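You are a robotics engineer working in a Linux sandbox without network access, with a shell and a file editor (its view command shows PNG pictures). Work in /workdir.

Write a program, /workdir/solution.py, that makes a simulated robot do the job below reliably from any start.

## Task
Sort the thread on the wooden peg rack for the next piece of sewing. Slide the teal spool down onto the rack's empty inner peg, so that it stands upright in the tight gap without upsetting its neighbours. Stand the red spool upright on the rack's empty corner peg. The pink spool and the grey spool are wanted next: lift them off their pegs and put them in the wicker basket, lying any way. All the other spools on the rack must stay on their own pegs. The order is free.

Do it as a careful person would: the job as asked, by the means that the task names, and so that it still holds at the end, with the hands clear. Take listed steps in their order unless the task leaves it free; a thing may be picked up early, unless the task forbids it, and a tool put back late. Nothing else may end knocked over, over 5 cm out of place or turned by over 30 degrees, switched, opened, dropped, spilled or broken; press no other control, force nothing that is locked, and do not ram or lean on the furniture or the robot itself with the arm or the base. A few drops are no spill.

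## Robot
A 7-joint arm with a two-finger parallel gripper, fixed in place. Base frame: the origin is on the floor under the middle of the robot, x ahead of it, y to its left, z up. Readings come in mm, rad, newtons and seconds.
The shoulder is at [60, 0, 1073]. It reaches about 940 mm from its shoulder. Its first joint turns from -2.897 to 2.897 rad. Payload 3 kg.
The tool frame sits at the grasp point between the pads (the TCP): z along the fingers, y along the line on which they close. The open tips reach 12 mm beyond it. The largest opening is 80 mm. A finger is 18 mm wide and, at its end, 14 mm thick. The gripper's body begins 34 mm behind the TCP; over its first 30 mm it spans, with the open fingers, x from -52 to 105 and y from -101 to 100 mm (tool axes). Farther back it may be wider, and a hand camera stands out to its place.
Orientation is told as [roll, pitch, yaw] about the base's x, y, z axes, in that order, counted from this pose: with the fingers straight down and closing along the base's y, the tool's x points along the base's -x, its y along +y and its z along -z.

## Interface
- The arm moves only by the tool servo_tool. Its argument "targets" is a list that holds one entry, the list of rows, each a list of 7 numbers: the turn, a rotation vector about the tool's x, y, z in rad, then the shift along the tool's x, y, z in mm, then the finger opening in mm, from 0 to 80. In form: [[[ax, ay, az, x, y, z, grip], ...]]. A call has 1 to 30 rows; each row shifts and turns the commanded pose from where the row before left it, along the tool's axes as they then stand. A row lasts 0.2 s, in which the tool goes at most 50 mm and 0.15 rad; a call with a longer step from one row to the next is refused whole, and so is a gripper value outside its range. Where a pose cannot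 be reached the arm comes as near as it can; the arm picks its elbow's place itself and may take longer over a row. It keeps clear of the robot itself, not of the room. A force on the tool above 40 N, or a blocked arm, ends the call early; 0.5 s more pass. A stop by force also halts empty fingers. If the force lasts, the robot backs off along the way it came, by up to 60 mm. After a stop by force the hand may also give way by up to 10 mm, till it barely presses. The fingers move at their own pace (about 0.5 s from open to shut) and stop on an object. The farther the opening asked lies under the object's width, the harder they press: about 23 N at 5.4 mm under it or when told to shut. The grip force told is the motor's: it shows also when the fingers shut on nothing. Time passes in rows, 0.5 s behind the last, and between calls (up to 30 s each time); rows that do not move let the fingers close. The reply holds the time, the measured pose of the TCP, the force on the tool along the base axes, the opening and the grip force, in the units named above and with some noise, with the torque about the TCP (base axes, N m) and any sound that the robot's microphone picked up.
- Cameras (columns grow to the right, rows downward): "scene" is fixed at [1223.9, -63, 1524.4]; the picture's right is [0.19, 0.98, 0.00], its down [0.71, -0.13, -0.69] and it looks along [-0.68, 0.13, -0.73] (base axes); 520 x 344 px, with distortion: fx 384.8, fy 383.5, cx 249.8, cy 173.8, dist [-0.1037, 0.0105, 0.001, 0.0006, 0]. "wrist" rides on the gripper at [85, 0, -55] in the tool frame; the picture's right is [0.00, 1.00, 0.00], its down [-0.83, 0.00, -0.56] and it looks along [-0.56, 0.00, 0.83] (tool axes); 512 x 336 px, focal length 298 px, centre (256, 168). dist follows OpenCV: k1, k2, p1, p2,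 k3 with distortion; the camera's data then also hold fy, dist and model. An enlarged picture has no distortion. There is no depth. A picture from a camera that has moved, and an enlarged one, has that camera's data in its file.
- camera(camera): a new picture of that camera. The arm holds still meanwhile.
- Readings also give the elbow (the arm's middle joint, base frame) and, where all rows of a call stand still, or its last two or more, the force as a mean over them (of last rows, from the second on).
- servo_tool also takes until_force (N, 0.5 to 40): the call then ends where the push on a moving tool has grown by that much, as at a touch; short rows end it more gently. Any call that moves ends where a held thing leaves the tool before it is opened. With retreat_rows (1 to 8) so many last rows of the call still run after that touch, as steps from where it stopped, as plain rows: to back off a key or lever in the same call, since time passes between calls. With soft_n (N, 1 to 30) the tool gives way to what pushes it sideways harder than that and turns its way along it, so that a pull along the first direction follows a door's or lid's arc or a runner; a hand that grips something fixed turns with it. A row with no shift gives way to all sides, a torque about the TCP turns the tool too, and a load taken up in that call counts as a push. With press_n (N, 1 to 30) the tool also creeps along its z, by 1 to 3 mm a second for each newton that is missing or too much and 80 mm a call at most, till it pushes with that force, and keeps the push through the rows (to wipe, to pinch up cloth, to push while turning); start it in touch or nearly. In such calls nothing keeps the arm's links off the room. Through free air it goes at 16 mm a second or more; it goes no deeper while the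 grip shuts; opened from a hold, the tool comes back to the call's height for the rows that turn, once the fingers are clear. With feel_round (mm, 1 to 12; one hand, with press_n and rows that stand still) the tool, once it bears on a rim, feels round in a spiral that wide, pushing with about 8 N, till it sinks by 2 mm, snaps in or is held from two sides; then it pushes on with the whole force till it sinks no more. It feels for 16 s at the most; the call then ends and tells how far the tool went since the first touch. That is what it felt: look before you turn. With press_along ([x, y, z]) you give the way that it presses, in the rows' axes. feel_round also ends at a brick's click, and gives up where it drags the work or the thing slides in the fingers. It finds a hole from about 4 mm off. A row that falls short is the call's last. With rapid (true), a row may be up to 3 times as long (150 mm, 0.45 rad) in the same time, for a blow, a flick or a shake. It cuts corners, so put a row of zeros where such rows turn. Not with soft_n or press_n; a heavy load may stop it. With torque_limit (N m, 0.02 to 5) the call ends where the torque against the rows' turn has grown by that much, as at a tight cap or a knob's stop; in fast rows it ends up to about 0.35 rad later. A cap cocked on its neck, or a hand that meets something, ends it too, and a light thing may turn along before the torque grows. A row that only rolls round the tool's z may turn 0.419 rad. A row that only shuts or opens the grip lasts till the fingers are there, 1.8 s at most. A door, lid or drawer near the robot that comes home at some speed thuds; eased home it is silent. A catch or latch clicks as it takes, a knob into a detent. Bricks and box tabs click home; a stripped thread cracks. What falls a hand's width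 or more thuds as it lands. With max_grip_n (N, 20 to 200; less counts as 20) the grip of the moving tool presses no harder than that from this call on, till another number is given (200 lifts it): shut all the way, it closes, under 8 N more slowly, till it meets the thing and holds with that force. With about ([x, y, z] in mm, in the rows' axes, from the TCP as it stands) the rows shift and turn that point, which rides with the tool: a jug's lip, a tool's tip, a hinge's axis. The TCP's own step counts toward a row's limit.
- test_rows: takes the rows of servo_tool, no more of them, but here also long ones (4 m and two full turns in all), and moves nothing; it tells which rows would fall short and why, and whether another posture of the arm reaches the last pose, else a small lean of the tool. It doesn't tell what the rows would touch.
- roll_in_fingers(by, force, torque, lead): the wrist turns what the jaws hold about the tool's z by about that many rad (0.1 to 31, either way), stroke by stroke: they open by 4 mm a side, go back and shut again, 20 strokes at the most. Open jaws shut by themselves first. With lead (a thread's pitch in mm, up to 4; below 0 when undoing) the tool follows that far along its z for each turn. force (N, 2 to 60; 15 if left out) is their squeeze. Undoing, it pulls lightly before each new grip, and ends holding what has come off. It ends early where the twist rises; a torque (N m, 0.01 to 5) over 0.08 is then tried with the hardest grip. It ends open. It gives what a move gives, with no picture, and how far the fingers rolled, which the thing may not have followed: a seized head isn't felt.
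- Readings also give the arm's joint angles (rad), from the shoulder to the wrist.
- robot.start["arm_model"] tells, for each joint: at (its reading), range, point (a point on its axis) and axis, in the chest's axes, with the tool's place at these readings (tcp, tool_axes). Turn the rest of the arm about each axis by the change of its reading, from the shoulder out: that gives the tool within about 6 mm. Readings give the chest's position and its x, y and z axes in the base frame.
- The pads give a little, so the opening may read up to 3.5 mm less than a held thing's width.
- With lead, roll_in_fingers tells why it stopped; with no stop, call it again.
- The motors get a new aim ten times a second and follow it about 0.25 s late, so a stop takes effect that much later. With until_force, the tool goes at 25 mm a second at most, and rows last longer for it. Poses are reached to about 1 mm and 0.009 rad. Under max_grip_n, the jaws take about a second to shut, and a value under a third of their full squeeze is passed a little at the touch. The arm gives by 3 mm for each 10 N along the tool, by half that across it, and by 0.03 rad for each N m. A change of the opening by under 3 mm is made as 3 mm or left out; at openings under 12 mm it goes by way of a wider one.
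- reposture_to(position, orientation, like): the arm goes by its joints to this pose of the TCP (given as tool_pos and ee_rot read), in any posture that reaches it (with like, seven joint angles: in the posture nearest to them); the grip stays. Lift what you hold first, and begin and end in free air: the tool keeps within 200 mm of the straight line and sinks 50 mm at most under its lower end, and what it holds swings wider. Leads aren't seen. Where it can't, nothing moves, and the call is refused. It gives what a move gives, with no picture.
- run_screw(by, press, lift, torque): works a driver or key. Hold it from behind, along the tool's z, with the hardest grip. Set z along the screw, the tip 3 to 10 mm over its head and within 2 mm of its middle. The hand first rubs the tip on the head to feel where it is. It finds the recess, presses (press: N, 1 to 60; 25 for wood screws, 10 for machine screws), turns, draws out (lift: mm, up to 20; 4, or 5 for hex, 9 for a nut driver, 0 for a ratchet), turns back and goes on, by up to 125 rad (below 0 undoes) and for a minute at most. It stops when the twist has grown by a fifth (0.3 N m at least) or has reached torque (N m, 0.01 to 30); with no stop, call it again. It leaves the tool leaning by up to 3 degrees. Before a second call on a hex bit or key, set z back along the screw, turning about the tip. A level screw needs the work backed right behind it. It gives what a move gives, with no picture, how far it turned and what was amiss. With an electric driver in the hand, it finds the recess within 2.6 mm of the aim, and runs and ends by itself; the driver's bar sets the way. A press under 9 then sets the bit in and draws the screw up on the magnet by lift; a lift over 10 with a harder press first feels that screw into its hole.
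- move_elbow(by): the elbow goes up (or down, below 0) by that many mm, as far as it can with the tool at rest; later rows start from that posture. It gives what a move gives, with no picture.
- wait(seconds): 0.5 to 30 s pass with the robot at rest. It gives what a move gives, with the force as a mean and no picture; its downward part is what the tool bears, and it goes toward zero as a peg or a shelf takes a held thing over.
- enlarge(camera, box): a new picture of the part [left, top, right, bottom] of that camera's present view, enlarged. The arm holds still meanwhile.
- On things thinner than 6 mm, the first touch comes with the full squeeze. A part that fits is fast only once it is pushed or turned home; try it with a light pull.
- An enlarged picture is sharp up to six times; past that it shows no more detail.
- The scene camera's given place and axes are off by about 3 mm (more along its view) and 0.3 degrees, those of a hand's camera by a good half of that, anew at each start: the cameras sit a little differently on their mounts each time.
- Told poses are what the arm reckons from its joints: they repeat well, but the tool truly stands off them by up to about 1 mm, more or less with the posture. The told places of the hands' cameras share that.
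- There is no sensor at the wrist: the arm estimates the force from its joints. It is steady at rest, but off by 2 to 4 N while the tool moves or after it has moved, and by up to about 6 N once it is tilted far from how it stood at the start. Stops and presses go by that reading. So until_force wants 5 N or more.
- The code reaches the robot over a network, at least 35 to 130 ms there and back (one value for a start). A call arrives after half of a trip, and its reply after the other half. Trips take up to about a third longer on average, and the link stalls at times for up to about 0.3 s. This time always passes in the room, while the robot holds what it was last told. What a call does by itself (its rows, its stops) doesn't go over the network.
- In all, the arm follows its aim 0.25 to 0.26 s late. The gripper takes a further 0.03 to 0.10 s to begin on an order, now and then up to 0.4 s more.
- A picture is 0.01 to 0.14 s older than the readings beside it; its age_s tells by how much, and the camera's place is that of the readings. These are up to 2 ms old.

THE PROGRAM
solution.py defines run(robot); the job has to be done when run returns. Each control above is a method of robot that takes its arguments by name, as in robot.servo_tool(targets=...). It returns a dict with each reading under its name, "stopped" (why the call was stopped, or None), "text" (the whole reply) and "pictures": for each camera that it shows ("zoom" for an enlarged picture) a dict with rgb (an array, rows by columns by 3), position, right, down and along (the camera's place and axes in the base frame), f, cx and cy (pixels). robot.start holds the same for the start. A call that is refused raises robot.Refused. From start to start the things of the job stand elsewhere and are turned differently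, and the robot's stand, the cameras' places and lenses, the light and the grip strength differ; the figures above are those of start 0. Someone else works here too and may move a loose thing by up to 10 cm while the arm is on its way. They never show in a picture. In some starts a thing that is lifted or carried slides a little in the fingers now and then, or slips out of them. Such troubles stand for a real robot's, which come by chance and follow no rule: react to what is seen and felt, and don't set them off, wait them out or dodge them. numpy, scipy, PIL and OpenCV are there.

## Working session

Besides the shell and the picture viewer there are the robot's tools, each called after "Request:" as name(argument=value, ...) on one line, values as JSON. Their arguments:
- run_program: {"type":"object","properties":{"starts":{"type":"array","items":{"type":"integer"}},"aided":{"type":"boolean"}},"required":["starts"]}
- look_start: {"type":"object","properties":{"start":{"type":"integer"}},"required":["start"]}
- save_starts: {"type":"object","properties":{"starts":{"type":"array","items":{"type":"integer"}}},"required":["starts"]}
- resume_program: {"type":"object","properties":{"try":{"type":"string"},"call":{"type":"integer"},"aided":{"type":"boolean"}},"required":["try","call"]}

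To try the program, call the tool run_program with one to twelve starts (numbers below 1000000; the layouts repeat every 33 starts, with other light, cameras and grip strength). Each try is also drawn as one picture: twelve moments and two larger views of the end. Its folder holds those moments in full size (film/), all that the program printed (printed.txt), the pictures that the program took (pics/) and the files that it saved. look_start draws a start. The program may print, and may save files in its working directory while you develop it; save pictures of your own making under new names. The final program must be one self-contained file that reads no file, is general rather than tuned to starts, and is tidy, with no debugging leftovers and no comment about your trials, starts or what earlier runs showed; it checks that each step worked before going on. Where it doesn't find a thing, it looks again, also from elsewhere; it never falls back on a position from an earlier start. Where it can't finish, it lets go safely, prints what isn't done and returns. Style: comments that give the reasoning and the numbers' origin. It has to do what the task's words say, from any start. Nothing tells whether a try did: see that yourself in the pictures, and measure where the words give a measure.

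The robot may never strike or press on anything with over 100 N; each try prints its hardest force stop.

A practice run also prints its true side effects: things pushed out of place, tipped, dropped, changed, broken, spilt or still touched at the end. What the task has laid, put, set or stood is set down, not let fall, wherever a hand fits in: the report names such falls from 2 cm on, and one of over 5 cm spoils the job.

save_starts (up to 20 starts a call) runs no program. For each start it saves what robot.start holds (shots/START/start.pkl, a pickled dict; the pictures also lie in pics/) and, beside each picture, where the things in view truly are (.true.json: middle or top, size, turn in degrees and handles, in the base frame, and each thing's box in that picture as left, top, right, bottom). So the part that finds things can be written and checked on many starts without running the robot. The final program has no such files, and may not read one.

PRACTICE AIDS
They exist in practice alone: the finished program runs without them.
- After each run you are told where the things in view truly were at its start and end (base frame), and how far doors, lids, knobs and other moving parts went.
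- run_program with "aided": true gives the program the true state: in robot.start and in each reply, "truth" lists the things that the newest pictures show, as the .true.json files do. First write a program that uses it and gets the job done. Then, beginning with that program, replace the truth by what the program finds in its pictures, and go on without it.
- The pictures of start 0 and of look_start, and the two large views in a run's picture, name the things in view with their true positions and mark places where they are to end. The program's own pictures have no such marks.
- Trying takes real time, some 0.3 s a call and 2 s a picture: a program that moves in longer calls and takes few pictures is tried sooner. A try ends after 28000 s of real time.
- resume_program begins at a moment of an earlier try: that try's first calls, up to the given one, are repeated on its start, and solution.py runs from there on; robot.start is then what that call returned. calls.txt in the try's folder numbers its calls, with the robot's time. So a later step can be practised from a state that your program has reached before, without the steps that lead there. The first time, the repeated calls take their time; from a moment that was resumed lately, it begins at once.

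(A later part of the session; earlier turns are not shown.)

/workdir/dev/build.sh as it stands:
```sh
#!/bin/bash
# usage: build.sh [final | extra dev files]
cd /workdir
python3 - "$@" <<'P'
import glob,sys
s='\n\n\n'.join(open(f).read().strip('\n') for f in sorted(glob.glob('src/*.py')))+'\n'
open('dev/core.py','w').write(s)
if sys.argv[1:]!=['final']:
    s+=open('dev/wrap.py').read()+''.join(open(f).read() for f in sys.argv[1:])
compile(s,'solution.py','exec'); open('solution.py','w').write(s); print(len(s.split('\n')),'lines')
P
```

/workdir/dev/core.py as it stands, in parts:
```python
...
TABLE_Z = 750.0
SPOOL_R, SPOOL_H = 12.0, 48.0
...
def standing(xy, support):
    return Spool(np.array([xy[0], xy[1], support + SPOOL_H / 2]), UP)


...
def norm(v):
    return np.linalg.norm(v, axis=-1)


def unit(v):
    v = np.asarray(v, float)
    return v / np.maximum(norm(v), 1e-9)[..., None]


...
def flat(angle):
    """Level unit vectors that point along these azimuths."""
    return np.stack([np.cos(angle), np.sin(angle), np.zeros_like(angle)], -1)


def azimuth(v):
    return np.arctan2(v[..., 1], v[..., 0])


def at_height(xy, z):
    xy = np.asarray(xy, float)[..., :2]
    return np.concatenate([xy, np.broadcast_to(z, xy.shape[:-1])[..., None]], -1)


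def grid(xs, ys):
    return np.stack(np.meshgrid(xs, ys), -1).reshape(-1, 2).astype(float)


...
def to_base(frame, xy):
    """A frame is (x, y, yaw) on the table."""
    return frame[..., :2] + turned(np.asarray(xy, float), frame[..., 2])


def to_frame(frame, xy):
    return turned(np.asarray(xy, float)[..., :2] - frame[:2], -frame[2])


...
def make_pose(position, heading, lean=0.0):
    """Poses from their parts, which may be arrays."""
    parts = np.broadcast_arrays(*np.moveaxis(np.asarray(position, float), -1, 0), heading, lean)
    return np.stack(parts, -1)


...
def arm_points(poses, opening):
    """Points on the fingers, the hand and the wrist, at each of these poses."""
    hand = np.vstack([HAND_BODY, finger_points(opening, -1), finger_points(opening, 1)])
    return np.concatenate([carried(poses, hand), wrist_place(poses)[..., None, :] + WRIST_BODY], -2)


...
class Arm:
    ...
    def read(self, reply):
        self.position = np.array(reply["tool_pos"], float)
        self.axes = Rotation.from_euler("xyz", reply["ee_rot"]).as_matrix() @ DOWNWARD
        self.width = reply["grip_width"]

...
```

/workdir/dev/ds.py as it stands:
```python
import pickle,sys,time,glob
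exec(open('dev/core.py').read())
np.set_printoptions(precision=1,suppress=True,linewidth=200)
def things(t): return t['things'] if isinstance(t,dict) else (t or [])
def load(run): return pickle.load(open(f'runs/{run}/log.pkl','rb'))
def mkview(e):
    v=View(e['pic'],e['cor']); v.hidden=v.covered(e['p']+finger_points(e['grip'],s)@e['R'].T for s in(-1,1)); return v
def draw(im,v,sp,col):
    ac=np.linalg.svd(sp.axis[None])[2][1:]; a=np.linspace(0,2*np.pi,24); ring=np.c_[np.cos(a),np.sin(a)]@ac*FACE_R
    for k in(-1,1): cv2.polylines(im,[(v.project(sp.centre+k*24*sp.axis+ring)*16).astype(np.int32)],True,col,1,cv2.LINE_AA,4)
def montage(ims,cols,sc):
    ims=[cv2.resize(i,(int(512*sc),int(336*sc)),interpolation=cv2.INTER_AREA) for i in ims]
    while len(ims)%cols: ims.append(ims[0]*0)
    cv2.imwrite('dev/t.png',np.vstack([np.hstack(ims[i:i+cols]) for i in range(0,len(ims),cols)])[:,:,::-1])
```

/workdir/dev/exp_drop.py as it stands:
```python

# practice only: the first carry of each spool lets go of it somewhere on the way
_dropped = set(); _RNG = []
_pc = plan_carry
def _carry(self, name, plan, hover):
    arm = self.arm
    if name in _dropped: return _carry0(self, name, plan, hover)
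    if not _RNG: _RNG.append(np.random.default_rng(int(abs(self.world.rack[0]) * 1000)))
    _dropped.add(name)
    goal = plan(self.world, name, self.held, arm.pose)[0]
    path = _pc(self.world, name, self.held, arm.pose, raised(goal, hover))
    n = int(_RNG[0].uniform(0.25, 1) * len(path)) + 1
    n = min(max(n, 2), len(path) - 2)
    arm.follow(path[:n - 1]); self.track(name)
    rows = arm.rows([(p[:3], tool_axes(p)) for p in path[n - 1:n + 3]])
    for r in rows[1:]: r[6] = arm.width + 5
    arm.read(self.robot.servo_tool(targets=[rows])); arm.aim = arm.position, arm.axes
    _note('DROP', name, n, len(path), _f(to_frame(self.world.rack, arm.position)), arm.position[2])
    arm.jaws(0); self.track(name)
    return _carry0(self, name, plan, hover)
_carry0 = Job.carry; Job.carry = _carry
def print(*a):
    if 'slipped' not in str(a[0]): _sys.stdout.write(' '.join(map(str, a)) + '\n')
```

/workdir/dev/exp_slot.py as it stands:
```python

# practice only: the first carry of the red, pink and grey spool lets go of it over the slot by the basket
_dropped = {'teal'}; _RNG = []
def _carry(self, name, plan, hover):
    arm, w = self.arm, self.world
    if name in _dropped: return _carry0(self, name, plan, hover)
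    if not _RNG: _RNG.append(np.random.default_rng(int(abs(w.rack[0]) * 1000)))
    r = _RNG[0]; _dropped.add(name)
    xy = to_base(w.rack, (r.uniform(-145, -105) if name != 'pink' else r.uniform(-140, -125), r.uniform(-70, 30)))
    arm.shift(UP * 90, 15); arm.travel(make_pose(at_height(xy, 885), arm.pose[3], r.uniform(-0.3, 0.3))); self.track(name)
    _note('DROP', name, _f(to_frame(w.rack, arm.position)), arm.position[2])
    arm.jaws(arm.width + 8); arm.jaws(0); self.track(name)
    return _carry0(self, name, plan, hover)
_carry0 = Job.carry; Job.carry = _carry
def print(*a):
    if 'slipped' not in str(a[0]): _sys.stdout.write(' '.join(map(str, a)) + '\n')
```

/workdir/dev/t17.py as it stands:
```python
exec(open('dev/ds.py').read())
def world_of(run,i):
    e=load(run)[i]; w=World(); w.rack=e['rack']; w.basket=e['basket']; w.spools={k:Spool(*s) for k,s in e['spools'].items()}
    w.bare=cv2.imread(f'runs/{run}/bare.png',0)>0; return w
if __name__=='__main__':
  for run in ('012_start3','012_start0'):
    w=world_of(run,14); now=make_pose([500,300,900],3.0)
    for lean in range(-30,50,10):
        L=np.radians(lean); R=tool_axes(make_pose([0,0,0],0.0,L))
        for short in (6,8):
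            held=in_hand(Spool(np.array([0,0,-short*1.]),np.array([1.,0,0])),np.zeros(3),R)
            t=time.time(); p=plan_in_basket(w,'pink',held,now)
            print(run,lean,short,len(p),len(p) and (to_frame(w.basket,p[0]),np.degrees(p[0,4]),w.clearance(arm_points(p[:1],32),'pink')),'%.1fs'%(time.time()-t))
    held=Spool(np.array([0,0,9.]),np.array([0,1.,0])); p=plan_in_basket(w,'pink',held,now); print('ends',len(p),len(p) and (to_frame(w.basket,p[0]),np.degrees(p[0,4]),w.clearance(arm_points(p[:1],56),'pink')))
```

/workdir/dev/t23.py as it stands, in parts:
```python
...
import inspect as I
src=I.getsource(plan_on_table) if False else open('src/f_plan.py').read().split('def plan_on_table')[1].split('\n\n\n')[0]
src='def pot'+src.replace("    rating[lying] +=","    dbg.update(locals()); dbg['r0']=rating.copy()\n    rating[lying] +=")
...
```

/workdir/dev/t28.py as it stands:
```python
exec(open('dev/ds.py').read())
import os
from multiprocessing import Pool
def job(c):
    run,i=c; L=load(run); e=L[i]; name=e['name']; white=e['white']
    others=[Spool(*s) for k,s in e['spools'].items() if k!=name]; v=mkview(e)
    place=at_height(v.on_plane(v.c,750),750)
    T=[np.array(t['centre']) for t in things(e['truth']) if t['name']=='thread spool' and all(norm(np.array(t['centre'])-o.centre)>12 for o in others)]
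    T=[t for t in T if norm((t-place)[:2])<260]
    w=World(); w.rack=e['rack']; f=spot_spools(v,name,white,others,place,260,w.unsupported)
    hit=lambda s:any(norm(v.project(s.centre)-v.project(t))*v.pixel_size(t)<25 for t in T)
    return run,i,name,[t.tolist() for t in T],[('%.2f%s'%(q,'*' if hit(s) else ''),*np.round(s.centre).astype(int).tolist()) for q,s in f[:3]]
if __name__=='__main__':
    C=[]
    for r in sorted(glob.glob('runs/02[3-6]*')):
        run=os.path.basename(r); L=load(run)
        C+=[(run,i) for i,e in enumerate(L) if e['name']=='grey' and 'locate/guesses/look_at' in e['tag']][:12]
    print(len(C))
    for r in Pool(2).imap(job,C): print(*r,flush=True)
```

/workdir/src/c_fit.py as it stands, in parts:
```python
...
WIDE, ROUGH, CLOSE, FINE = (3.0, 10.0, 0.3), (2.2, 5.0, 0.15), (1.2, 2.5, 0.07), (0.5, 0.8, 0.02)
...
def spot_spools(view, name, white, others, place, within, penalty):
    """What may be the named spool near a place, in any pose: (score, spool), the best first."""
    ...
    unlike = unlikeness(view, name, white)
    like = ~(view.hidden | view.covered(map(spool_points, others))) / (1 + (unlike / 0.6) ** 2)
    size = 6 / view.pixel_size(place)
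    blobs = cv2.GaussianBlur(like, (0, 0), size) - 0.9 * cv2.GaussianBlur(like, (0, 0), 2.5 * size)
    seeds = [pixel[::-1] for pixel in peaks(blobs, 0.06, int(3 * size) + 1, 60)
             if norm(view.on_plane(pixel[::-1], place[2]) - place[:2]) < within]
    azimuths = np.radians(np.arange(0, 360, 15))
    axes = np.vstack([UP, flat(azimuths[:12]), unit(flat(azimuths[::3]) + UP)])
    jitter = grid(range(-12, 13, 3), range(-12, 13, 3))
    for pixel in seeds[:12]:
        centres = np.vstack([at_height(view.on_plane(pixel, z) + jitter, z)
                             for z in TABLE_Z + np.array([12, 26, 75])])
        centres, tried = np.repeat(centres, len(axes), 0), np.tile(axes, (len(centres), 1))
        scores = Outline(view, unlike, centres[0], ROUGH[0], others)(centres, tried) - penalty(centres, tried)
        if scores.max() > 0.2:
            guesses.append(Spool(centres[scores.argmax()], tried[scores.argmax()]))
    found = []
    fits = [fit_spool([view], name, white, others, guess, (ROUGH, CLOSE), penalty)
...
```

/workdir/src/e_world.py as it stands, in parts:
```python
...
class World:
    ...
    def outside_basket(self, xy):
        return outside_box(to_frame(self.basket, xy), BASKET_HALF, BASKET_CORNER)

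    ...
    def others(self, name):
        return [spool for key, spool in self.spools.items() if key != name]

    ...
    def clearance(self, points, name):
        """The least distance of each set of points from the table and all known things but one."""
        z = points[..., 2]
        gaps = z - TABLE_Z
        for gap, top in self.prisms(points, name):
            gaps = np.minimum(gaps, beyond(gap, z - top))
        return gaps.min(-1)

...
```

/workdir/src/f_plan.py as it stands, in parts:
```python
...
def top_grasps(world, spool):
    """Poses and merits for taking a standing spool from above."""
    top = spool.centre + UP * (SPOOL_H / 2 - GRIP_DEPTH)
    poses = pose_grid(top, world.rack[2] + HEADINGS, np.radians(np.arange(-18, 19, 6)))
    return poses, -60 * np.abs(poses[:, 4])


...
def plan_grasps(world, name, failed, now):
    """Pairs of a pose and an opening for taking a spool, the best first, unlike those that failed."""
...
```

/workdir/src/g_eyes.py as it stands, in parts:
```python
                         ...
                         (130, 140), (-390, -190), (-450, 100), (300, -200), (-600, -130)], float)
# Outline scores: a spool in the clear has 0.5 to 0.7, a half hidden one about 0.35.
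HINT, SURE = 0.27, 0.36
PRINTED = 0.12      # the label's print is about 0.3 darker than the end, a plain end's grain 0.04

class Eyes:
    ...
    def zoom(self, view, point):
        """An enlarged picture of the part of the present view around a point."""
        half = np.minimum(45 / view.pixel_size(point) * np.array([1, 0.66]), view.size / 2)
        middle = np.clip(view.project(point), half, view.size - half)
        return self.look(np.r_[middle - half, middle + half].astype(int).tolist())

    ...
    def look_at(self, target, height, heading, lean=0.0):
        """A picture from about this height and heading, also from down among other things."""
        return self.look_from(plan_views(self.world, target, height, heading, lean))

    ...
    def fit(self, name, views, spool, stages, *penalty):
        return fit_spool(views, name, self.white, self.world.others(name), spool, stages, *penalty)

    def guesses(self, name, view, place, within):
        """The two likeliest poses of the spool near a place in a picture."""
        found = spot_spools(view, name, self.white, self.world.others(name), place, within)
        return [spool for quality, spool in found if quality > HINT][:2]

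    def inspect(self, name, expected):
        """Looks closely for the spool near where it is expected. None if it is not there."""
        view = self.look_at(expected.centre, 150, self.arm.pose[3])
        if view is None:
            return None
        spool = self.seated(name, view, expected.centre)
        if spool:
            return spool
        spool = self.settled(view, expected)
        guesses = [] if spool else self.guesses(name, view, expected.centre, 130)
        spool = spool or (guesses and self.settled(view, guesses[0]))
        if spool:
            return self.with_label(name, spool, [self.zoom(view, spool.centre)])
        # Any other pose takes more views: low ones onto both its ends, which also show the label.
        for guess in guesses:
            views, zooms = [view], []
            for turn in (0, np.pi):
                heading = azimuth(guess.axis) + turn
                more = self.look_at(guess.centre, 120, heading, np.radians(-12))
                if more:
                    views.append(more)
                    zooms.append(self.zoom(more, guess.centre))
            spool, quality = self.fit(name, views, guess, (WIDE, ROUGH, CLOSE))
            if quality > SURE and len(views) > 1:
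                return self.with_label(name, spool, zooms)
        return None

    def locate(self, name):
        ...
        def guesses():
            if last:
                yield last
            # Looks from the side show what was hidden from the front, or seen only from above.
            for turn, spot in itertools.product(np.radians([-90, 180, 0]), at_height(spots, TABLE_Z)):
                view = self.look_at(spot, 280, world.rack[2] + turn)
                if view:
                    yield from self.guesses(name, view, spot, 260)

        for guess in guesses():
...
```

View /workdir/dev/t.png

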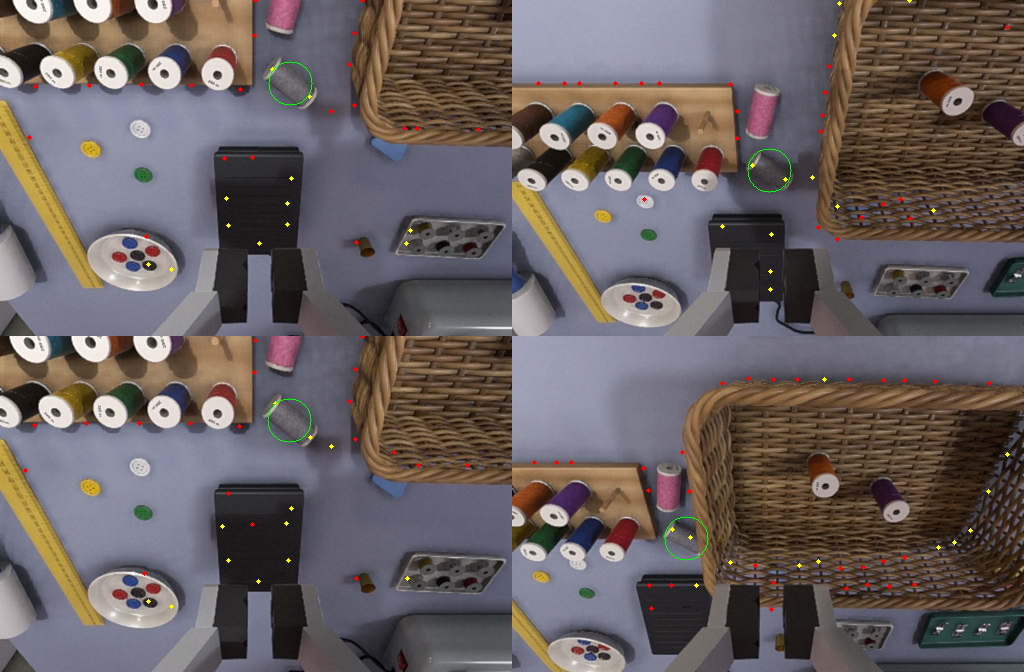

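```bash
cd /workdir; python3 - <<'P'
def sub(f,old,new):
    s=open(f).read(); assert s.count(old)==1,(f,old,s.count(old)); open(f,'w').write(s.replace(old,new))
sub('src/c_fit.py','''    jitter = grid(range(-12, 13, 3), range(-12, 13, 3))
''','''    jitter = grid(range(-24, 25, 3), range(-24, 25, 3))
    jitter = jitter[norm(jitter) <= SPOOL_H / 2]        # a blob may be anywhere on the spool
''')
P
dev/build.sh; time OMP_NUM_THREADS=1 timeout 570 python3 dev/t28.py
```

```text
1846 lines
27
025_start46 60 grey [[101.0, 473.0, 782.0]] [('0.36*', 85, 486, 765), ('0.21', 282, 377, 769), ('0.20', 374, 377, 776)]
026_start43 151 grey [[219.0, 530.0, 761.0]] [('0.69*', 218, 527, 762), ('0.29', 221, 682, 763), ('0.27', 105, 555, 771)]
026_start43 170 grey [[-49.0, 650.0, 761.0]] [('0.47*', -50, 645, 766), ('0.35', -64, 778, 762), ('0.33', -16, 736, 794)]
026_start43 189 grey [[-49.0, 650.0, 761.0]] [('0.49*', -49, 648, 761), ('0.37', -65, 767, 771), ('0.33', -50, 762, 773)]
026_start44 132 grey [[251.0, 638.0, 761.0]] [('0.45*', 250, 638, 762), ('0.35', 39, 688, 771), ('0.33', 256, 725, 770)]
026_start44 151 grey [[251.0, 638.0, 761.0]] [('0.47*', 250, 639, 760), ('0.33', 67, 826, 777), ('0.33', 411, 876, 768)]
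026_start44 161 grey [[251.0, 638.0, 761.0]] [('0.32', -77, 641, 765), ('0.31', -84, 565, 769), ('0.30', -81, 534, 774)]
026_start44 172 grey [[251.0, 638.0, 761.0]] [('0.57*', 252, 637, 763), ('0.26', 304, 540, 831), ('0.25', 243, 740, 767)]
026_start44 271 grey [[251.0, 638.0, 761.0]] [('0.47*', 251, 640, 760), ('0.32', 64, 791, 788), ('0.31', 258, 720, 764)]
026_start44 290 grey [[251.0, 638.0, 761.0]] [('0.46*', 251, 639, 763), ('0.35', 41, 819, 785), ('0.33', 257, 724, 771)]
026_start44 298 grey [] [('0.38', -138, 680, 784), ('0.35', 25, 826, 784), ('0.33', -8, 834, 775)]
026_start44 313 grey [] [('0.37', -7, 817, 784), ('0.33', 67, 823, 783), ('0.32', 26, 836, 772)]
026_start44 328 grey [[251.0, 638.0, 761.0]] [('0.33', -67, 644, 774), ('0.30', -82, 556, 771), ('0.30*', 253, 640, 759)]
026_start44 339 grey [[251.0, 638.0, 761.0]] [('0.37', -102, 554, 775), ('0.34', -81, 696, 770), ('0.34', -75, 655, 760)]
026_start44 342 grey [[251.0, 638.0, 761.0]] [('0.50*', 251, 638, 762), ('0.40', 52, 796, 794), ('0.40', 82, 833, 770)]
026_start44 352 grey [] [('0.27', -383, 369, 771), ('0.26', -46, 634, 784), ('0.25', -365, 369, 771)]
026_start48 97 grey [[180.0, 701.0, 761.0]] [('0.25', 157, 641, 784), ('0.23', 294, 779, 777), ('0.22', 274, 625, 771)]
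026_start48 99 grey [[180.0, 701.0, 761.0]] [('0.51*', 183, 698, 766), ('0.27', 300, 777, 770), ('0.26', 255, 775, 767)]
026_start48 109 grey [[180.0, 701.0, 761.0]] [('0.39', 443, 409, 771), ('0.36', 376, 396, 772), ('0.32', 170, 432, 775)]
026_start48 128 grey [[180.0, 701.0, 761.0]] [('0.34', 3, 849, 784), ('0.34', 309, 775, 760), ('0.32', 313, 783, 774)]
026_start48 147 grey [[180.0, 701.0, 761.0]] [('0.47*', 181, 700, 767), ('0.38', 256, 772, 772), ('0.37', 84, 879, 772)]
026_start48 157 grey [[180.0, 701.0, 761.0]] [('0.27', -86, 435, 771), ('0.27', 242, 497, 777), ('0.24', -37, 624, 775)]
026_start48 172 grey [] [('0.31', 560, 417, 773), ('0.29', 363, 399, 767), ('0.28', 699, 647, 774)]
026_start48 182 grey [] [('0.38', 445, 935, 766), ('0.33', 699, 733, 774), ('0.29', 702, 791, 770)]
026_start48 183 grey [] [('0.38', -18, 311, 780), ('0.31', 102, 635, 784), ('0.26', 78, 265, 788)]
026_start48 200 grey [[180.0, 701.0, 761.0]] [('0.55*', 179, 700, 762), ('0.31', -144, 732, 761), ('0.28', 67, 883, 766)]
026_start49 88 grey [[262.0, 667.0, 761.0]] [('0.49*', 262, 667, 760), ('0.29', 233, 624, 785), ('0.28', 43, 657, 789)]
real	0m32.995s
user	0m55.402s
sys	0m8.735s
```

```bash
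cd /workdir; python3 - <<'P'
import glob,re,numpy as np
q={'red':[],'teal':[]}
for f in sorted(glob.glob('runs/02*/notes.txt')):
    L=open(f).read().split('\n'); 
    for name in q:
        end=[i for i,l in enumerate(L) if l.startswith('locate '+name)][0]
        xs=[(i,l) for i,l in enumerate(L[:end]) if l.startswith('spot_spools '+name) and 'guesses/look_at' in L[i-1]]
        m=re.search(r'-> \(\((\d\.\d+)',xs[-1][1]); q[name].append((float(m.group(1)),len(xs)))
for k,v in q.items(): print(k,sorted(v))
P
```

```text
Traceback (most recent call last):
  File "<stdin>", line 6, in <module>
IndexError: list index out of range
```

```bash
cd /workdir; python3 - <<'P'
import glob,re,numpy as np
q={'red':[],'teal':[]}
for f in sorted(glob.glob('runs/02*/notes.txt')):
    L=open(f).read().split('\n'); 
    for name in q:
        end=[i for i,l in enumerate(L) if l.startswith('locate '+name)][:1]
        if not end: continue
        xs=[(i,l) for i,l in enumerate(L[:end[0]]) if l.startswith('spot_spools '+name) and 'guesses/look_at' in L[i-1]]
        m=re.search(r'-> \(\((\d\.\d+)',xs[-1][1]); q[name].append((float(m.group(1)),len(xs)))
for k,v in q.items(): print(k,sorted(v))
P
```

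```text
red [(0.61, 3), (0.62, 1), (0.65, 1), (0.67, 1), (0.67, 1), (0.67, 2), (0.68, 1), (0.69, 1), (0.7, 1), (0.7, 1), (0.71, 1), (0.71, 2), (0.71, 2), (0.72, 1), (0.72, 1), (0.72, 1), (0.72, 2), (0.73, 1), (0.73, 1), (0.73, 1), (0.74, 1), (0.74, 1), (0.75, 1), (0.75, 1), (0.76, 1), (0.76, 1), (0.77, 1), (0.78, 1), (0.78, 1), (0.78, 1), (0.8, 1), (0.82, 1)]
teal [(0.6, 2), (0.62, 2), (0.63, 2), (0.64, 2), (0.65, 1), (0.65, 2), (0.66, 2), (0.66, 2), (0.66, 2), (0.67, 2), (0.67, 2), (0.67, 2), (0.68, 2), (0.68, 2), (0.68, 2), (0.69, 1), (0.69, 2), (0.69, 2), (0.69, 2), (0.7, 1), (0.7, 2), (0.7, 2), (0.71, 1), (0.71, 2), (0.71, 2), (0.71, 2), (0.71, 2), (0.72, 1), (0.72, 1), (0.74, 1), (0.75, 1), (0.75, 1)]
```

```bash
cd /workdir; python3 - <<'P'
def sub(f,old,new):
    s=open(f).read(); assert s.count(old)==1,(f,old,s.count(old)); open(f,'w').write(s.replace(old,new))
f='src/g_eyes.py'
sub(f,'''# Outline scores: a spool in the clear has 0.5 to 0.7, a half hidden one about 0.35.
HINT, SURE = 0.27, 0.36
''','''# Outline scores: a spool in the clear has 0.5 to 0.8, a half hidden one about 0.35. Other grey
# things reach 0.4 in one picture, but only about 0.3 in several.
HINT, SURE, PLAIN = 0.27, 0.36, 0.42
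''')
sub(f,'''        """The two likeliest poses of the spool near a place in a picture."""
        found = spot_spools(view, name, self.white, self.world.others(name), place, within)
        return [spool for quality, spool in found if quality > HINT][:2]
''','''        """The two likeliest poses of the spool near a place in a picture, as (score, spool)."""
        world = self.world
        found = spot_spools(view, name, self.white, world.others(name), place, within, world.unsupported)
        return [(quality, spool) for quality, spool in found if quality > HINT][:2]
''')
sub(f,'''        guesses = [] if spool else self.guesses(name, view, expected.centre, 130)
''','''        guesses = [] if spool else [guess for _, guess in self.guesses(name, view, expected.centre, 130)]
''')
sub(f,'''        for guess in guesses:
            views, zooms = [view], []
            for turn in (0, np.pi):
                heading = azimuth(guess.axis) + turn
                more = self.look_at(guess.centre, 120, heading, np.radians(-12))
                if more:
                    views.append(more)
                    zooms.append(self.zoom(more, guess.centre))
            spool, quality = self.fit(name, views, guess, (WIDE, ROUGH, CLOSE))
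            if quality > SURE and len(views) > 1:
''','''        for guess in guesses or [expected]:
            views, zooms, starts = [view], [], [guess]
            for turn in (0, np.pi):
                more = self.look_at(guess.centre, 120, azimuth(guess.axis) + turn, np.radians(-12))
                if more:
                    views.append(more)
                    zooms.append(self.zoom(more, guess.centre))
                    # The first picture may have misled, so each new one has its own say.
                    starts += [start for _, start in self.guesses(name, more, guess.centre, 60)]
            fits = [self.fit(name, views, start, (WIDE, ROUGH, CLOSE), self.world.unsupported)
                    for start in starts]
            spool, quality = max(fits, key=lambda fit: fit[1])
            if quality > SURE and len(views) > 1:
''')
sub(f,'''            for turn, spot in itertools.product(np.radians([-90, 180, 0]), at_height(spots, TABLE_Z)):
                view = self.look_at(spot, 280, world.rack[2] + turn)
                if view:
                    yield from self.guesses(name, view, spot, 260)
''','''            for turn in np.radians([-90, 180, 0]):
                faint = []      # these wait till every spot has been looked at
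                for spot in at_height(spots, TABLE_Z):
                    view = self.look_at(spot, 280, world.rack[2] + turn)
                    found = self.guesses(name, view, spot, 260) if view else []
                    yield from (guess for quality, guess in found if quality > PLAIN)
                    faint += [(quality, guess) for quality, guess in found if quality <= PLAIN]
                yield from (guess for _, guess in sorted(faint, key=lambda pair: -pair[0])[:4])
''')
P
dev/build.sh dev/exp_slot.py
```

```text
1871 lines
```

Request:
run_program(starts=[44,48,50,51], aided=true)

```text
start 44: the program ran to its end; ended at 810 s after 598 calls; force stops 0; side effects: none; picture: runs/027_start44/film.png
truly, at the start (base frame, mm): thread spool middle [555.0, 469.0, 774.0], turned -42.0 degrees; front free rack peg top [430.0, 567.0, 764.0], turned 0.0 degrees; thread spool middle [309.0, 435.0, 774.0], turned -180.0 degrees; back free rack peg top [310.0, 613.0, 764.0], turned 0.0 degrees; thread spool middle [310.0, 567.0, 788.0], turned -120.0 degrees; sewing basket middle [90.0, 552.0, 800.0], turned 179.0 degrees; thread spool middle [510.0, 567.0, 788.0], turned 80.0 degrees; thread spool middle [390.0, 567.0, 788.0], turned -40.0 degrees; thread spool middle [470.0, 567.0, 788.0], turned 40.0 degrees; thread spool middle [350.0, 567.0, 788.0], turned -80.0 degrees; thread spool middle [350.0, 613.0, 788.0], turned 40.0 degrees; thread spool middle [390.0, 613.0, 788.0], turned 80.0 degrees
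truly, at the end (base frame, mm): thread spool middle [429.0, 569.0, 788.0], turned -107.0 degrees; front free rack peg top [430.0, 569.0, 764.0], turned -1.0 degrees; thread spool middle [311.0, 617.0, 788.0], turned -80.0 degrees; back free rack peg top [311.0, 616.0, 764.0], turned -1.0 degrees; thread spool middle [31.0, 503.0, 782.0], turned 59.0 degrees; sewing basket middle [51.0, 553.0, 800.0], turned 179.0 degrees; thread spool middle [222.0, 590.0, 774.0], turned 75.0 degrees; thread spool middle [391.0, 569.0, 788.0], turned -41.0 degrees; thread spool middle [471.0, 568.0, 788.0], turned 39.0 degrees; thread spool middle [101.0, 540.0, 782.0], turned 89.0 degrees; thread spool middle [350.0, 570.0, 788.0], turned -81.0 degrees; thread spool middle [351.0, 615.0, 788.0], turned 40.0 degrees; thread spool middle [391.0, 615.0, 788.0], turned 79.0 degrees; thread spool middle [32.0, 568.0, 782.0], turned 136.0 degrees; tailors chalk middle [134.0, 708.0, 753.0], turned 25.0 degrees; thread rack middle [410.0, 592.0, 776.0], turned -1.0 degrees
truly, parts that move: speed pedal turns from 0 (shut) to 8 (open) degrees: -0 at the start, -0 to -0 on the way, -0 at the end
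the hand does not fit round the red spool
the hand does not fit round the red spool
the hand does not fit round the grey spool
the hand does not fit round the grey spool
the hand does not fit round the grey spool
the hand does not fit round the grey spool
the hand does not fit round the grey spool
the hand does not fit round the grey spool
the hand does not fit round the grey spool
the hand does not fit round the grey spool
the hand does not fit round the grey spool
the hand does not fit round the grey spool
the hand does not fit round the grey spool
the hand does not fit round the grey spool
the hand does not fit round the grey spool
the hand does not fit round the grey spool
the hand does not fit round the grey spool
the hand does not fit round the grey spool
the hand does not fit round the grey spool
the hand does not fit round the grey spool
Not done: the spools grey.

start 48: the program ran to its end; ended at 820 s after 502 calls; force stops 0; side effects: none; picture: runs/027_start48/film.png
truly, at the start (base frame, mm): thread spool middle [611.0, 488.0, 774.0], turned 87.0 degrees; front free rack peg top [430.0, 617.0, 764.0], turned 0.0 degrees; thread spool middle [458.0, 557.0, 774.0], turned 35.0 degrees; back free rack peg top [310.0, 663.0, 764.0], turned 0.0 degrees; thread spool middle [310.0, 617.0, 788.0], turned -120.0 degrees; sewing basket middle [81.0, 531.0, 800.0], turned -171.0 degrees; thread spool middle [510.0, 617.0, 788.0], turned 80.0 degrees; thread spool middle [390.0, 617.0, 788.0], turned -40.0 degrees; thread spool middle [470.0, 617.0, 788.0], turned 40.0 degrees
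truly, at the end (base frame, mm): thread spool middle [431.0, 617.0, 788.0], turned 37.0 degrees; front free rack peg top [430.0, 617.0, 764.0], turned 0.0 degrees; thread spool middle [311.0, 663.0, 788.0], turned 9.0 degrees; back free rack peg top [310.0, 662.0, 764.0], turned 0.0 degrees; thread spool middle [41.0, 477.0, 782.0], turned 17.0 degrees; sewing basket middle [42.0, 527.0, 800.0], turned -172.0 degrees; thread spool middle [70.0, 554.0, 782.0], turned 17.0 degrees; thread spool middle [390.0, 617.0, 788.0], turned -40.0 degrees; thread spool middle [470.0, 617.0, 788.0], turned 40.0 degrees; thread spool middle [94.0, 523.0, 782.0], turned 98.0 degrees; thread spool middle [21.0, 539.0, 782.0], turned 145.0 degrees; tailors chalk middle [134.0, 758.0, 753.0], turned 25.0 degrees; thread spool middle [350.0, 617.0, 788.0], turned -80.0 degrees; thread spool middle [350.0, 663.0, 788.0], turned 40.0 degrees; stubby screwdriver middle [-160.0, 738.0, 766.0], turned 172.0 degrees; thread spool middle [390.0, 663.0, 788.0], turned 80.0 degrees
truly, parts that move: speed pedal turns from 0 (shut) to 8 (open) degrees: -0 at the start, -0 to -0 on the way, -0 at the end
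the hand does not fit round the red spool
the hand does not fit round the red spool
All four spools are in their places.

start 50: the program ran to its end; ended at 908 s after 548 calls; force stops 0; side effects: none; picture: runs/027_start50/film.png
truly, at the start (base frame, mm): thread spool middle [655.0, 500.0, 774.0], turned 38.0 degrees; front free rack peg top [430.0, 567.0, 764.0], turned 0.0 degrees; thread spool middle [355.0, 673.0, 774.0], turned 140.0 degrees; back free rack peg top [310.0, 613.0, 764.0], turned 0.0 degrees; thread spool middle [310.0, 567.0, 788.0], turned -120.0 degrees; sewing basket middle [62.0, 523.0, 800.0], turned 175.0 degrees; thread spool middle [510.0, 567.0, 788.0], turned 80.0 degrees; thread spool middle [390.0, 567.0, 788.0], turned -40.0 degrees; thread spool middle [470.0, 567.0, 788.0], turned 40.0 degrees
truly, at the end (base frame, mm): thread spool middle [431.0, 567.0, 788.0], turned 49.0 degrees; front free rack peg top [431.0, 567.0, 764.0], turned 0.0 degrees; thread spool middle [310.0, 613.0, 788.0], turned -132.0 degrees; back free rack peg top [310.0, 612.0, 764.0], turned 0.0 degrees; thread spool middle [10.0, 479.0, 782.0], turned 152.0 degrees; sewing basket middle [24.0, 525.0, 800.0], turned 176.0 degrees; thread spool middle [60.0, 579.0, 782.0], turned 22.0 degrees; thread spool middle [390.0, 567.0, 788.0], turned -40.0 degrees; thread spool middle [470.0, 567.0, 788.0], turned 40.0 degrees; thread spool middle [73.0, 509.0, 782.0], turned 85.0 degrees; thread spool middle [5.0, 542.0, 782.0], turned 132.0 degrees; tailors chalk middle [134.0, 708.0, 753.0], turned 25.0 degrees; stubby screwdriver middle [-160.0, 688.0, 766.0], turned 172.0 degrees; bobbin middle [62.0, 831.0, 760.0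], turned 155.0 degrees; thread spool middle [350.0, 567.0, 788.0], turned -80.0 degrees; empty bobbin middle [24.0, 834.0, 760.0], turned 124.0 degrees
truly, parts that move: speed pedal turns from 0 (shut) to 8 (open) degrees: -0 at the start, -0 to -0 on the way, -0 at the end
the hand does not fit round the red spool
the hand does not fit round the red spool
All four spools are in their places.

start 51: the program ran to its end; ended at 654 s after 416 calls; force stops 0; side effects: none; picture: runs/027_start51/film.png
truly, at the start (base frame, mm): thread spool middle [683.0, 465.0, 774.0], turned 70.0 degrees; front free rack peg top [430.0, 517.0, 764.0], turned 0.0 degrees; thread spool middle [431.0, 401.0, 774.0], turned -27.0 degrees; back free rack peg top [310.0, 563.0, 764.0], turned 0.0 degrees; thread spool middle [310.0, 517.0, 788.0], turned -120.0 degrees; sewing basket middle [62.0, 457.0, 800.0], turned 175.0 degrees; thread spool middle [510.0, 517.0, 788.0], turned 80.0 degrees; thread spool middle [390.0, 517.0, 788.0], turned -40.0 degrees; thread spool middle [470.0, 517.0, 788.0], turned 40.0 degrees; thread spool middle [111.0, 440.0, 782.0], turned 85.0 degrees; thread spool middle [44.0, 474.0, 782.0], turned 132.0 degrees; tailors chalk middle [134.0, 658.0, 753.0], turned 25.0 degrees; thread spool middle [350.0, 517.0, 788.0], turned -80.0 degrees; thread spool middle [350.0, 563.0, 788.0], turned 40.0 degrees; thread spool middle [390.0, 563.0, 788.0], turned 80.0 degrees; speed pedal middle [280.0, 729.0, 779.0], turned to -0.0 degrees (shut 0.0, open 8.0)
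truly, at the end (base frame, mm): thread spool middle [430.0, 517.0, 788.0], turned 29.0 degrees; front free rack peg top [430.0, 517.0, 764.0], turned 0.0 degrees; thread spool middle [311.0, 564.0, 788.0], turned 62.0 degrees; back free rack peg top [310.0, 563.0, 764.0], turned 0.0 degrees; thread spool middle [49.0, 409.0, 782.0], turned -118.0 degrees; sewing basket middle [62.0, 457.0, 800.0], turned 175.0 degrees; thread spool middle [98.0, 502.0, 782.0], turned 53.0 degrees; thread spool middle [390.0, 517.0, 788.0], turned -40.0 degrees; thread spool middle [470.0, 517.0, 788.0], turned 40.0 degrees; thread spool middle [110.0, 440.0, 782.0], turned 85.0 degrees; thread spool middle [43.0, 474.0, 782.0], turned 132.0 degrees; tailors chalk middle [134.0, 658.0, 753.0], turned 25.0 degrees; thread spool middle [350.0, 517.0, 788.0], turned -80.0 degrees; thread spool middle [350.0, 563.0, 788.0], turned 40.0 degrees; thread spool middle [390.0, 563.0, 788.0], turned 80.0 degrees; stubby screwdriver middle [-160.0, 638.0, 766.0], turned 172.0 degrees
truly, parts that move: speed pedal turns from 0 (shut) to 8 (open) degrees: -0 at the start, -0 to -0 on the way, -0 at the end
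All four spools are in their places.
```

```bash
cd /workdir; python3 - <<'P'
def sub(f,old,new):
    s=open(f).read(); assert s.count(old)==1,(f,old,s.count(old)); open(f,'w').write(s.replace(old,new))
sub('src/f_plan.py','''    """Poses and merits for taking a standing spool from above."""''','''    """Poses and merits for taking a standing spool from above, leaning only to clear something."""''')
sub('src/f_plan.py','np.radians(np.arange(-18, 19, 6)))','np.radians(np.arange(-42, 43, 6)))')
P
dev/build.sh dev/exp_slot.py; cat > dev/t30.py <<'P'
exec(open('dev/t17.py').read().split("if __name__")[0])
run=sys.argv[1]; name=sys.argv[2]; L=load(run)
i=[k for k,e in enumerate(L) if name in e['spools']][-1]
w=world_of(run,i); now=make_pose([500,300,900],3.0)
sp=w.spools[name]; print(sp, to_frame(w.rack,sp.centre), w.outside_basket(sp.centre))
g=plan_grasps(w,name,[],now)
for p,o in g[:4]: print(p[:3],np.degrees(p[3:]),o,w.clearance(arm_points(p[None],o),name))
# standing anywhere along the slot
for y in (-60,-30,0,30,60):
  row=[]
  for out in (6,13,20,30,40,55):
    xy=to_base(w.rack,[-150,y]); xy=xy+unit(w.basket[:2]-xy)*0
    for _ in range(5): xy=xy+flat(w.rack[2])[:2]*(out-w.outside_basket(xy))
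    w.spools[name]=standing(xy,750); g=plan_grasps(w,name,[],now); row.append(round(np.degrees(g[0][0][4])) if g else None)
  print(y,row)
P
OMP_NUM_THREADS=1 python3 dev/t30.py 027_start44 grey; python3 dev/summ.py runs/027*
```

```text
1871 lines
Spool(centre=array([221.4, 590.8, 774. ]), axis=array([0., 0., 1.])) [-188.2   -4.6] 12.150532884221178
-60 [None, None, 18, 0, 0, -6]
-30 [None, None, 18, 0, 0, -6]
0 [None, None, 18, 0, 0, -6]
30 [None, 24, 12, 0, 0, 0]
60 [None, 24, 12, 0, -6, 0]
027_start44 F4 | teal !slipped out of the fin | teal ins | red !slipped out of the fin !the hand does not fit  PUSH | red !slipped out of the fin | red low | red ins | pink | pink low | pink low | pink low | grey !the hand does not fit 
027_start48 F4 | teal ins | red !slipped out of the fin ? !the hand does not fit  PUSH | red low | red low | red ins | pink | pink low | pink low | pink low | grey | grey low | grey low | grey low
027_start50 F6 | teal ins | red !slipped out of the fin !the hand does not fit  PUSH | red low | red !slipped out of the fin | red low | red ins | pink | pink !slipped out of the fin | pink low | pink t low | pink low | grey | grey low | grey low | grey low
027_start51 F6 | teal ins | red !slipped out of the fin | red low | red low | red ins | pink ? | pink low | pink low | pink low | grey | grey !slipped out of the fin | grey low
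```

```bash
cd /workdir; sed -i 's/np.radians(np.arange(-42, 43, 6)))/np.radians(np.arange(-24, 25, 6)))/' src/f_plan.py; dev/build.sh dev/exp_drop.py
```

```text
1878 lines
```

Request:
run_program(starts=[52,53,54,55,56,57], aided=true)

```text
start 52: the program ran to its end; ended at 416 s after 274 calls; force stops 0; side effects: none; picture: runs/028_start52/film.png
truly, at the start (base frame, mm): thread spool middle [619.0, 62.0, 774.0], turned 162.0 degrees; front free rack peg top [740.0, 133.0, 764.0], turned -45.0 degrees; thread spool middle [602.0, 297.0, 774.0], turned 180.0 degrees; back free rack peg top [688.0, 250.0, 764.0], turned -45.0 degrees; thread spool middle [655.0, 217.0, 788.0], turned -165.0 degrees; sewing basket middle [253.0, 516.0, 800.0], turned 149.0 degrees; thread spool middle [797.0, 76.0, 788.0], turned 35.0 degrees; thread spool middle [712.0, 161.0, 788.0], turned -85.0 degrees; thread spool middle [769.0, 104.0, 788.0], turned -5.0 degrees
truly, at the end (base frame, mm): thread spool middle [741.0, 133.0, 788.0], turned 77.0 degrees; front free rack peg top [741.0, 132.0, 764.0], turned -45.0 degrees; thread spool middle [688.0, 248.0, 788.0], turned 5.0 degrees; back free rack peg top [688.0, 249.0, 764.0], turned -45.0 degrees; thread spool middle [340.0, 418.0, 782.0], turned -123.0 degrees; sewing basket middle [253.0, 516.0, 800.0], turned 149.0 degrees; thread spool middle [234.0, 482.0, 782.0], turned 91.0 degrees; thread spool middle [712.0, 160.0, 788.0], turned -85.0 degrees; thread spool middle [769.0, 104.0, 788.0], turned -5.0 degrees; thread spool middle [243.0, 539.0, 782.0], turned 106.0 degrees; thread spool middle [290.0, 480.0, 782.0], turned 59.0 degrees; stubby screwdriver middle [408.0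, 635.0, 766.0], turned 127.0 degrees; lint brush middle [448.0, 669.0, 753.0], turned -31.0 degrees; calico scrap middle [354.0, 837.0, 751.0], its own corners [[252.0, 815.0, 750.0], [331.0, 743.0, 751.0], [449.0, 859.0, 753.0], [371.0, 930.0, 756.0]], 100% lying open; accessory tray middle [509.0, 743.0, 756.0], turned -42.0 degrees; zigzag foot middle [471.0, 777.0, 756.0], turned -36.0 degrees
truly, parts that move: speed pedal turns from 0 (shut) to 8 (open) degrees: -0 at the start, -0 to -0 on the way, -0 at the end
All four spools are in their places.

start 53: the program ran to its end; ended at 481 s after 319 calls; force stops 0; side effects: none; picture: runs/028_start53/film.png
truly, at the start (base frame, mm): thread spool middle [667.0, -18.0, 774.0], turned -15.0 degrees; front free rack peg top [705.0, 97.0, 764.0], turned -45.0 degrees; thread spool middle [693.0, -58.0, 774.0], turned -14.0 degrees; back free rack peg top [653.0, 214.0, 764.0], turned -45.0 degrees; thread spool middle [620.0, 182.0, 788.0], turned -165.0 degrees; sewing basket middle [313.0, 409.0, 800.0], turned 138.0 degrees; thread spool middle [762.0, 40.0, 788.0], turned 35.0 degrees; thread spool middle [677.0, 125.0, 788.0], turned -85.0 degrees; thread spool middle [733.0, 69.0, 788.0], turned -5.0 degrees; thread spool middle [342.0, 366.0, 782.0], turned 48.0 degrees
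truly, at the end (base frame, mm): thread spool middle [704.0, 96.0, 788.0], turned -73.0 degrees; front free rack peg top [705.0, 96.0, 764.0], turned -45.0 degrees; thread spool middle [653.0, 213.0, 788.0], turned 81.0 degrees; back free rack peg top [653.0, 214.0, 764.0], turned -45.0 degrees; thread spool middle [266.0, 371.0, 782.0], turned -58.0 degrees; sewing basket middle [313.0, 409.0, 800.0], turned 138.0 degrees; thread spool middle [366.0, 421.0, 782.0], turned -8.0 degrees; thread spool middle [676.0, 124.0, 788.0], turned -85.0 degrees; thread spool middle [733.0, 68.0, 788.0], turned -5.0 degrees; thread spool middle [308.0, 433.0, 782.0], turned 95.0 degrees; thread spool middle [342.0, 366.0, 782.0], turned 48.0 degrees; stubby screwdriver middle [373.0, 600.0, 766.0], turned 127.0 degrees; lint brush middle [413.0, 633.0, 753.0], turned -31.0 degrees; tailors chalk middle [595.0, 406.0, 753.0], turned -20.0 degrees; empty bobbin middle [582.0, 602.0, 760.0], turned 48.0 degrees; straight stitch foot middle [508.0, 670.0, 756.0], turned -56.0 degrees
truly, parts that move: speed pedal turns from 0 (shut) to 8 (open) degrees: -0 at the start, -0 to -0 on the way, -0 at the end
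All four spools are in their places.

start 54: the program ran to its end; ended at 566 s after 392 calls; force stops 0; side effects: none; picture: runs/028_start54/film.png
truly, at the start (base frame, mm): thread spool middle [469.0, 481.0, 774.0], turned 79.0 degrees; thread spool middle [244.0, 673.0, 774.0], turned -16.0 degrees; back free rack peg top [310.0, 613.0, 764.0], turned 0.0 degrees; thread spool middle [310.0, 567.0, 788.0], turned -120.0 degrees; sewing basket middle [20.0, 530.0, 800.0], turned 0.0 degrees; thread spool middle [510.0, 567.0, 788.0], turned 80.0 degrees; thread spool middle [390.0, 567.0, 788.0], turned -40.0 degrees; thread spool middle [470.0, 567.0, 788.0], turned 40.0 degrees; thread spool middle [-30.0, 542.0, 782.0], turned -90.0 degrees; thread spool middle [40.0, 515.0, 782.0], turned -43.0 degrees; stubby screwdriver middle [-160.0, 688.0, 766.0], turned 172.0 degrees
truly, at the end (base frame, mm): thread spool middle [430.0, 568.0, 788.0], turned 5.0 degrees; thread spool middle [310.0, 614.0, 788.0], turned 143.0 degrees; thread spool middle [30.0, 580.0, 782.0], turned -4.0 degrees; sewing basket middle [20.0, 530.0, 800.0], turned 0.0 degrees; thread spool middle [-11.0, 482.0, 782.0], turned -26.0 degrees; thread spool middle [390.0, 567.0, 788.0], turned -40.0 degrees; thread spool middle [470.0, 567.0, 788.0], turned 40.0 degrees; thread spool middle [-30.0, 542.0, 782.0], turned -90.0 degrees; thread spool middle [40.0, 515.0, 782.0], turned -43.0 degrees; stubby screwdriver middle [-160.0, 688.0, 766.0], turned 172.0 degrees; tailors chalk middle [134.0, 708.0, 753.0], turned 25.0 degrees; lint brush middle [-156.0, 740.0, 753.0], turned 14.0 degrees; empty bobbin middle [24.0, 834.0, 760.0], turned 124.0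 degrees; empty bobbin middle [-14.0, 837.0, 760.0], turned 93.0 degrees; bobbin middle [62.0, 831.0, 760.0], turned 155.0 degrees; thread spool middle [350.0, 567.0, 788.0], turned -80.0 degrees
truly, parts that move: speed pedal turns from 0 (shut) to 8 (open) degrees: -0 at the start, -0 to -0 on the way, -0 at the end
All four spools are in their places.

start 55: the program ran to its end; ended at 276 s after 206 calls; force stops 0; side effects: none; picture: runs/028_start55/film.png
truly, at the start (base frame, mm): thread spool middle [788.0, -76.0, 774.0], turned 118.0 degrees; front free rack peg top [740.0, 132.0, 764.0], turned -45.0 degrees; thread spool middle [634.0, 25.0, 774.0], turned -106.0 degrees; back free rack peg top [688.0, 250.0, 764.0], turned -45.0 degrees; thread spool middle [655.0, 217.0, 788.0], turned -165.0 degrees; sewing basket middle [389.0, 417.0, 800.0], turned -36.0 degrees; thread spool middle [797.0, 76.0, 788.0], turned 35.0 degrees; thread spool middle [712.0, 161.0, 788.0], turned -85.0 degrees; thread spool middle [769.0, 104.0, 788.0], turned -5.0 degrees; thread spool middle [396.0, 393.0, 782.0], turned -79.0 degrees; thread spool middle [356.0, 456.0, 782.0], turned -126.0 degrees
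truly, at the end (base frame, mm): thread spool middle [741.0, 132.0, 788.0], turned 8.0 degrees; front free rack peg top [740.0, 132.0, 764.0], turned -45.0 degrees; thread spool middle [688.0, 250.0, 788.0], turned -48.0 degrees; back free rack peg top [688.0, 250.0, 764.0], turned -45.0 degrees; thread spool middle [363.0, 387.0, 782.0], turned -110.0 degrees; sewing basket middle [389.0, 417.0, 800.0], turned -36.0 degrees; thread spool middle [429.0, 435.0, 782.0], turned 164.0 degrees; thread spool middle [712.0, 161.0, 788.0], turned -85.0 degrees; thread spool middle [769.0, 104.0, 788.0], turned -5.0 degrees; thread spool middle [396.0, 393.0, 782.0], turned -79.0 degrees; thread spool middle [356.0, 456.0, 782.0], turned -126.0 degrees; stubby screwdriver middle [409.0, 635.0, 766.0], turned 127.0 degrees; tailors chalk middle [630.0, 442.0, 753.0], turned -20.0 degrees; lint brush middle [448.0, 669.0, 753.0], turned -31.0 degrees; empty bobbin middle [642.0, 608.0, 760.0], turned 79.0 degrees; empty bobbin middle [617.0, 637.0, 760.0], turned 48.0 degrees
truly, parts that move: speed pedal turns from 0 (shut) to 8 (open) degrees: -0 at the start, -0 to -0 on the way, -0 at the end
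All four spools are in their places.

start 56: the program ran to its end; ended at 286 s after 218 calls; force stops 0; side effects: none; picture: runs/028_start56/film.png
truly, at the start (base frame, mm): thread spool middle [670.0, 524.0, 774.0], turned -95.0 degrees; front free rack peg top [480.0, 517.0, 764.0], turned 0.0 degrees; thread spool middle [283.0, 457.0, 774.0], turned -117.0 degrees; back free rack peg top [360.0, 563.0, 764.0], turned 0.0 degrees; thread spool middle [360.0, 517.0, 788.0], turned -120.0 degrees; sewing basket middle [70.0, 480.0, 800.0], turned 0.0 degrees; thread spool middle [560.0, 517.0, 788.0], turned 80.0 degrees; thread spool middle [440.0, 517.0, 788.0], turned -40.0 degrees; thread spool middle [520.0, 517.0, 788.0], turned 40.0 degrees; thread spool middle [400.0, 517.0, 788.0], turned -80.0 degrees; thread spool middle [400.0, 563.0, 788.0], turned 40.0 degrees; thread spool middle [90.0, 465.0, 782.0], turned -43.0 degrees; thread spool middle [440.0, 563.0, 788.0], turned 80.0 degrees; thread spool middle [480.0, 563.0, 788.0], turned 120.0 degrees; thread rack middle [460.0, 540.0, 776.0], turned 0.0 degrees
truly, at the end (base frame, mm): thread spool middle [481.0, 517.0, 788.0], turned -138.0 degrees; front free rack peg top [481.0, 516.0, 764.0], turned 0.0 degrees; thread spool middle [361.0, 563.0, 788.0], turned -162.0 degrees; back free rack peg top [361.0, 562.0, 764.0], turned 0.0 degrees; thread spool middle [44.0, 431.0, 782.0], turned -70.0 degrees; sewing basket middle [70.0, 480.0, 800.0], turned 0.0 degrees; thread spool middle [197.0, 446.0, 769.0], turned 1.0 degrees; thread spool middle [441.0, 516.0, 788.0], turned -40.0 degrees; thread spool middle [521.0, 516.0, 788.0], turned 40.0 degrees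; thread spool middle [90.0, 465.0, 782.0], turned -43.0 degrees; thread spool middle [20.0, 492.0, 782.0], turned -90.0 degrees; tailors chalk middle [184.0, 658.0, 753.0], turned 25.0 degrees; thread spool middle [401.0, 516.0, 788.0], turned -80.0 degrees; thread spool middle [401.0, 562.0, 788.0], turned 40.0 degrees; thread spool middle [441.0, 562.0, 788.0], turned 80.0 degrees; thread rack middle [461.0, 539.0, 776.0], turned 0.0 degrees
truly, parts that move: speed pedal turns from 0 (shut) to 8 (open) degrees: -0 at the start, -0 to -0 on the way, -0 at the end
All four spools are in their places.

start 57: the program ran to its end; ended at 339 s after 260 calls; force stops 0; side effects: none; picture: runs/028_start57/film.png
truly, at the start (base frame, mm): thread spool middle [649.0, 462.0, 774.0], turned -115.0 degrees; front free rack peg top [480.0, 567.0, 764.0], turned 0.0 degrees; thread spool middle [393.0, 502.0, 774.0], turned 31.0 degrees; back free rack peg top [360.0, 613.0, 764.0], turned 0.0 degrees; thread spool middle [360.0, 567.0, 788.0], turned -120.0 degrees; sewing basket middle [100.0, 530.0, 800.0], turned 178.0 degrees; thread spool middle [560.0, 567.0, 788.0], turned 80.0 degrees; thread spool middle [440.0, 567.0, 788.0], turned -40.0 degrees; thread spool middle [520.0, 567.0, 788.0], turned 40.0 degrees; thread spool middle [80.0, 546.0, 782.0], turned 135.0 degrees; thread spool middle [150.0, 517.0, 782.0], turned 88.0 degrees
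truly, at the end (base frame, mm): thread spool middle [479.0, 566.0, 788.0], turned 165.0 degrees; thread spool middle [360.0, 613.0, 788.0], turned 18.0 degrees; back free rack peg top [360.0, 613.0, 764.0], turned 0.0 degrees; thread spool middle [222.0, 582.0, 769.0], turned 16.0 degrees; sewing basket middle [100.0, 530.0, 800.0], turned 178.0 degrees; thread spool middle [88.0, 481.0, 782.0], turned 21.0 degrees; thread spool middle [440.0, 567.0, 788.0], turned -40.0 degrees; thread spool middle [520.0, 567.0, 788.0], turned 40.0 degrees; thread spool middle [80.0, 546.0, 782.0], turned 135.0 degrees; thread spool middle [150.0, 517.0, 782.0], turned 88.0 degrees; tailors chalk middle [184.0, 708.0, 753.0], turned 25.0 degrees; stubby screwdriver middle [-110.0, 688.0, 766.0], turned 172.0 degrees; thread spool middle [400.0, 567.0, 788.0], turned -80.0 degrees; thread spool middle [400.0, 613.0, 788.0], turned 40.0 degrees; bobbin middle [112.0, 831.0, 760.0], turned 155.0 degrees; empty bobbin middle [74.0, 834.0, 760.0], turned 124.0 degrees
truly, parts that move: speed pedal turns from 0 (shut) to 8 (open) degrees: -0 at the start, -0 to -0 on the way, -0 at the end
All four spools are in their places.
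```

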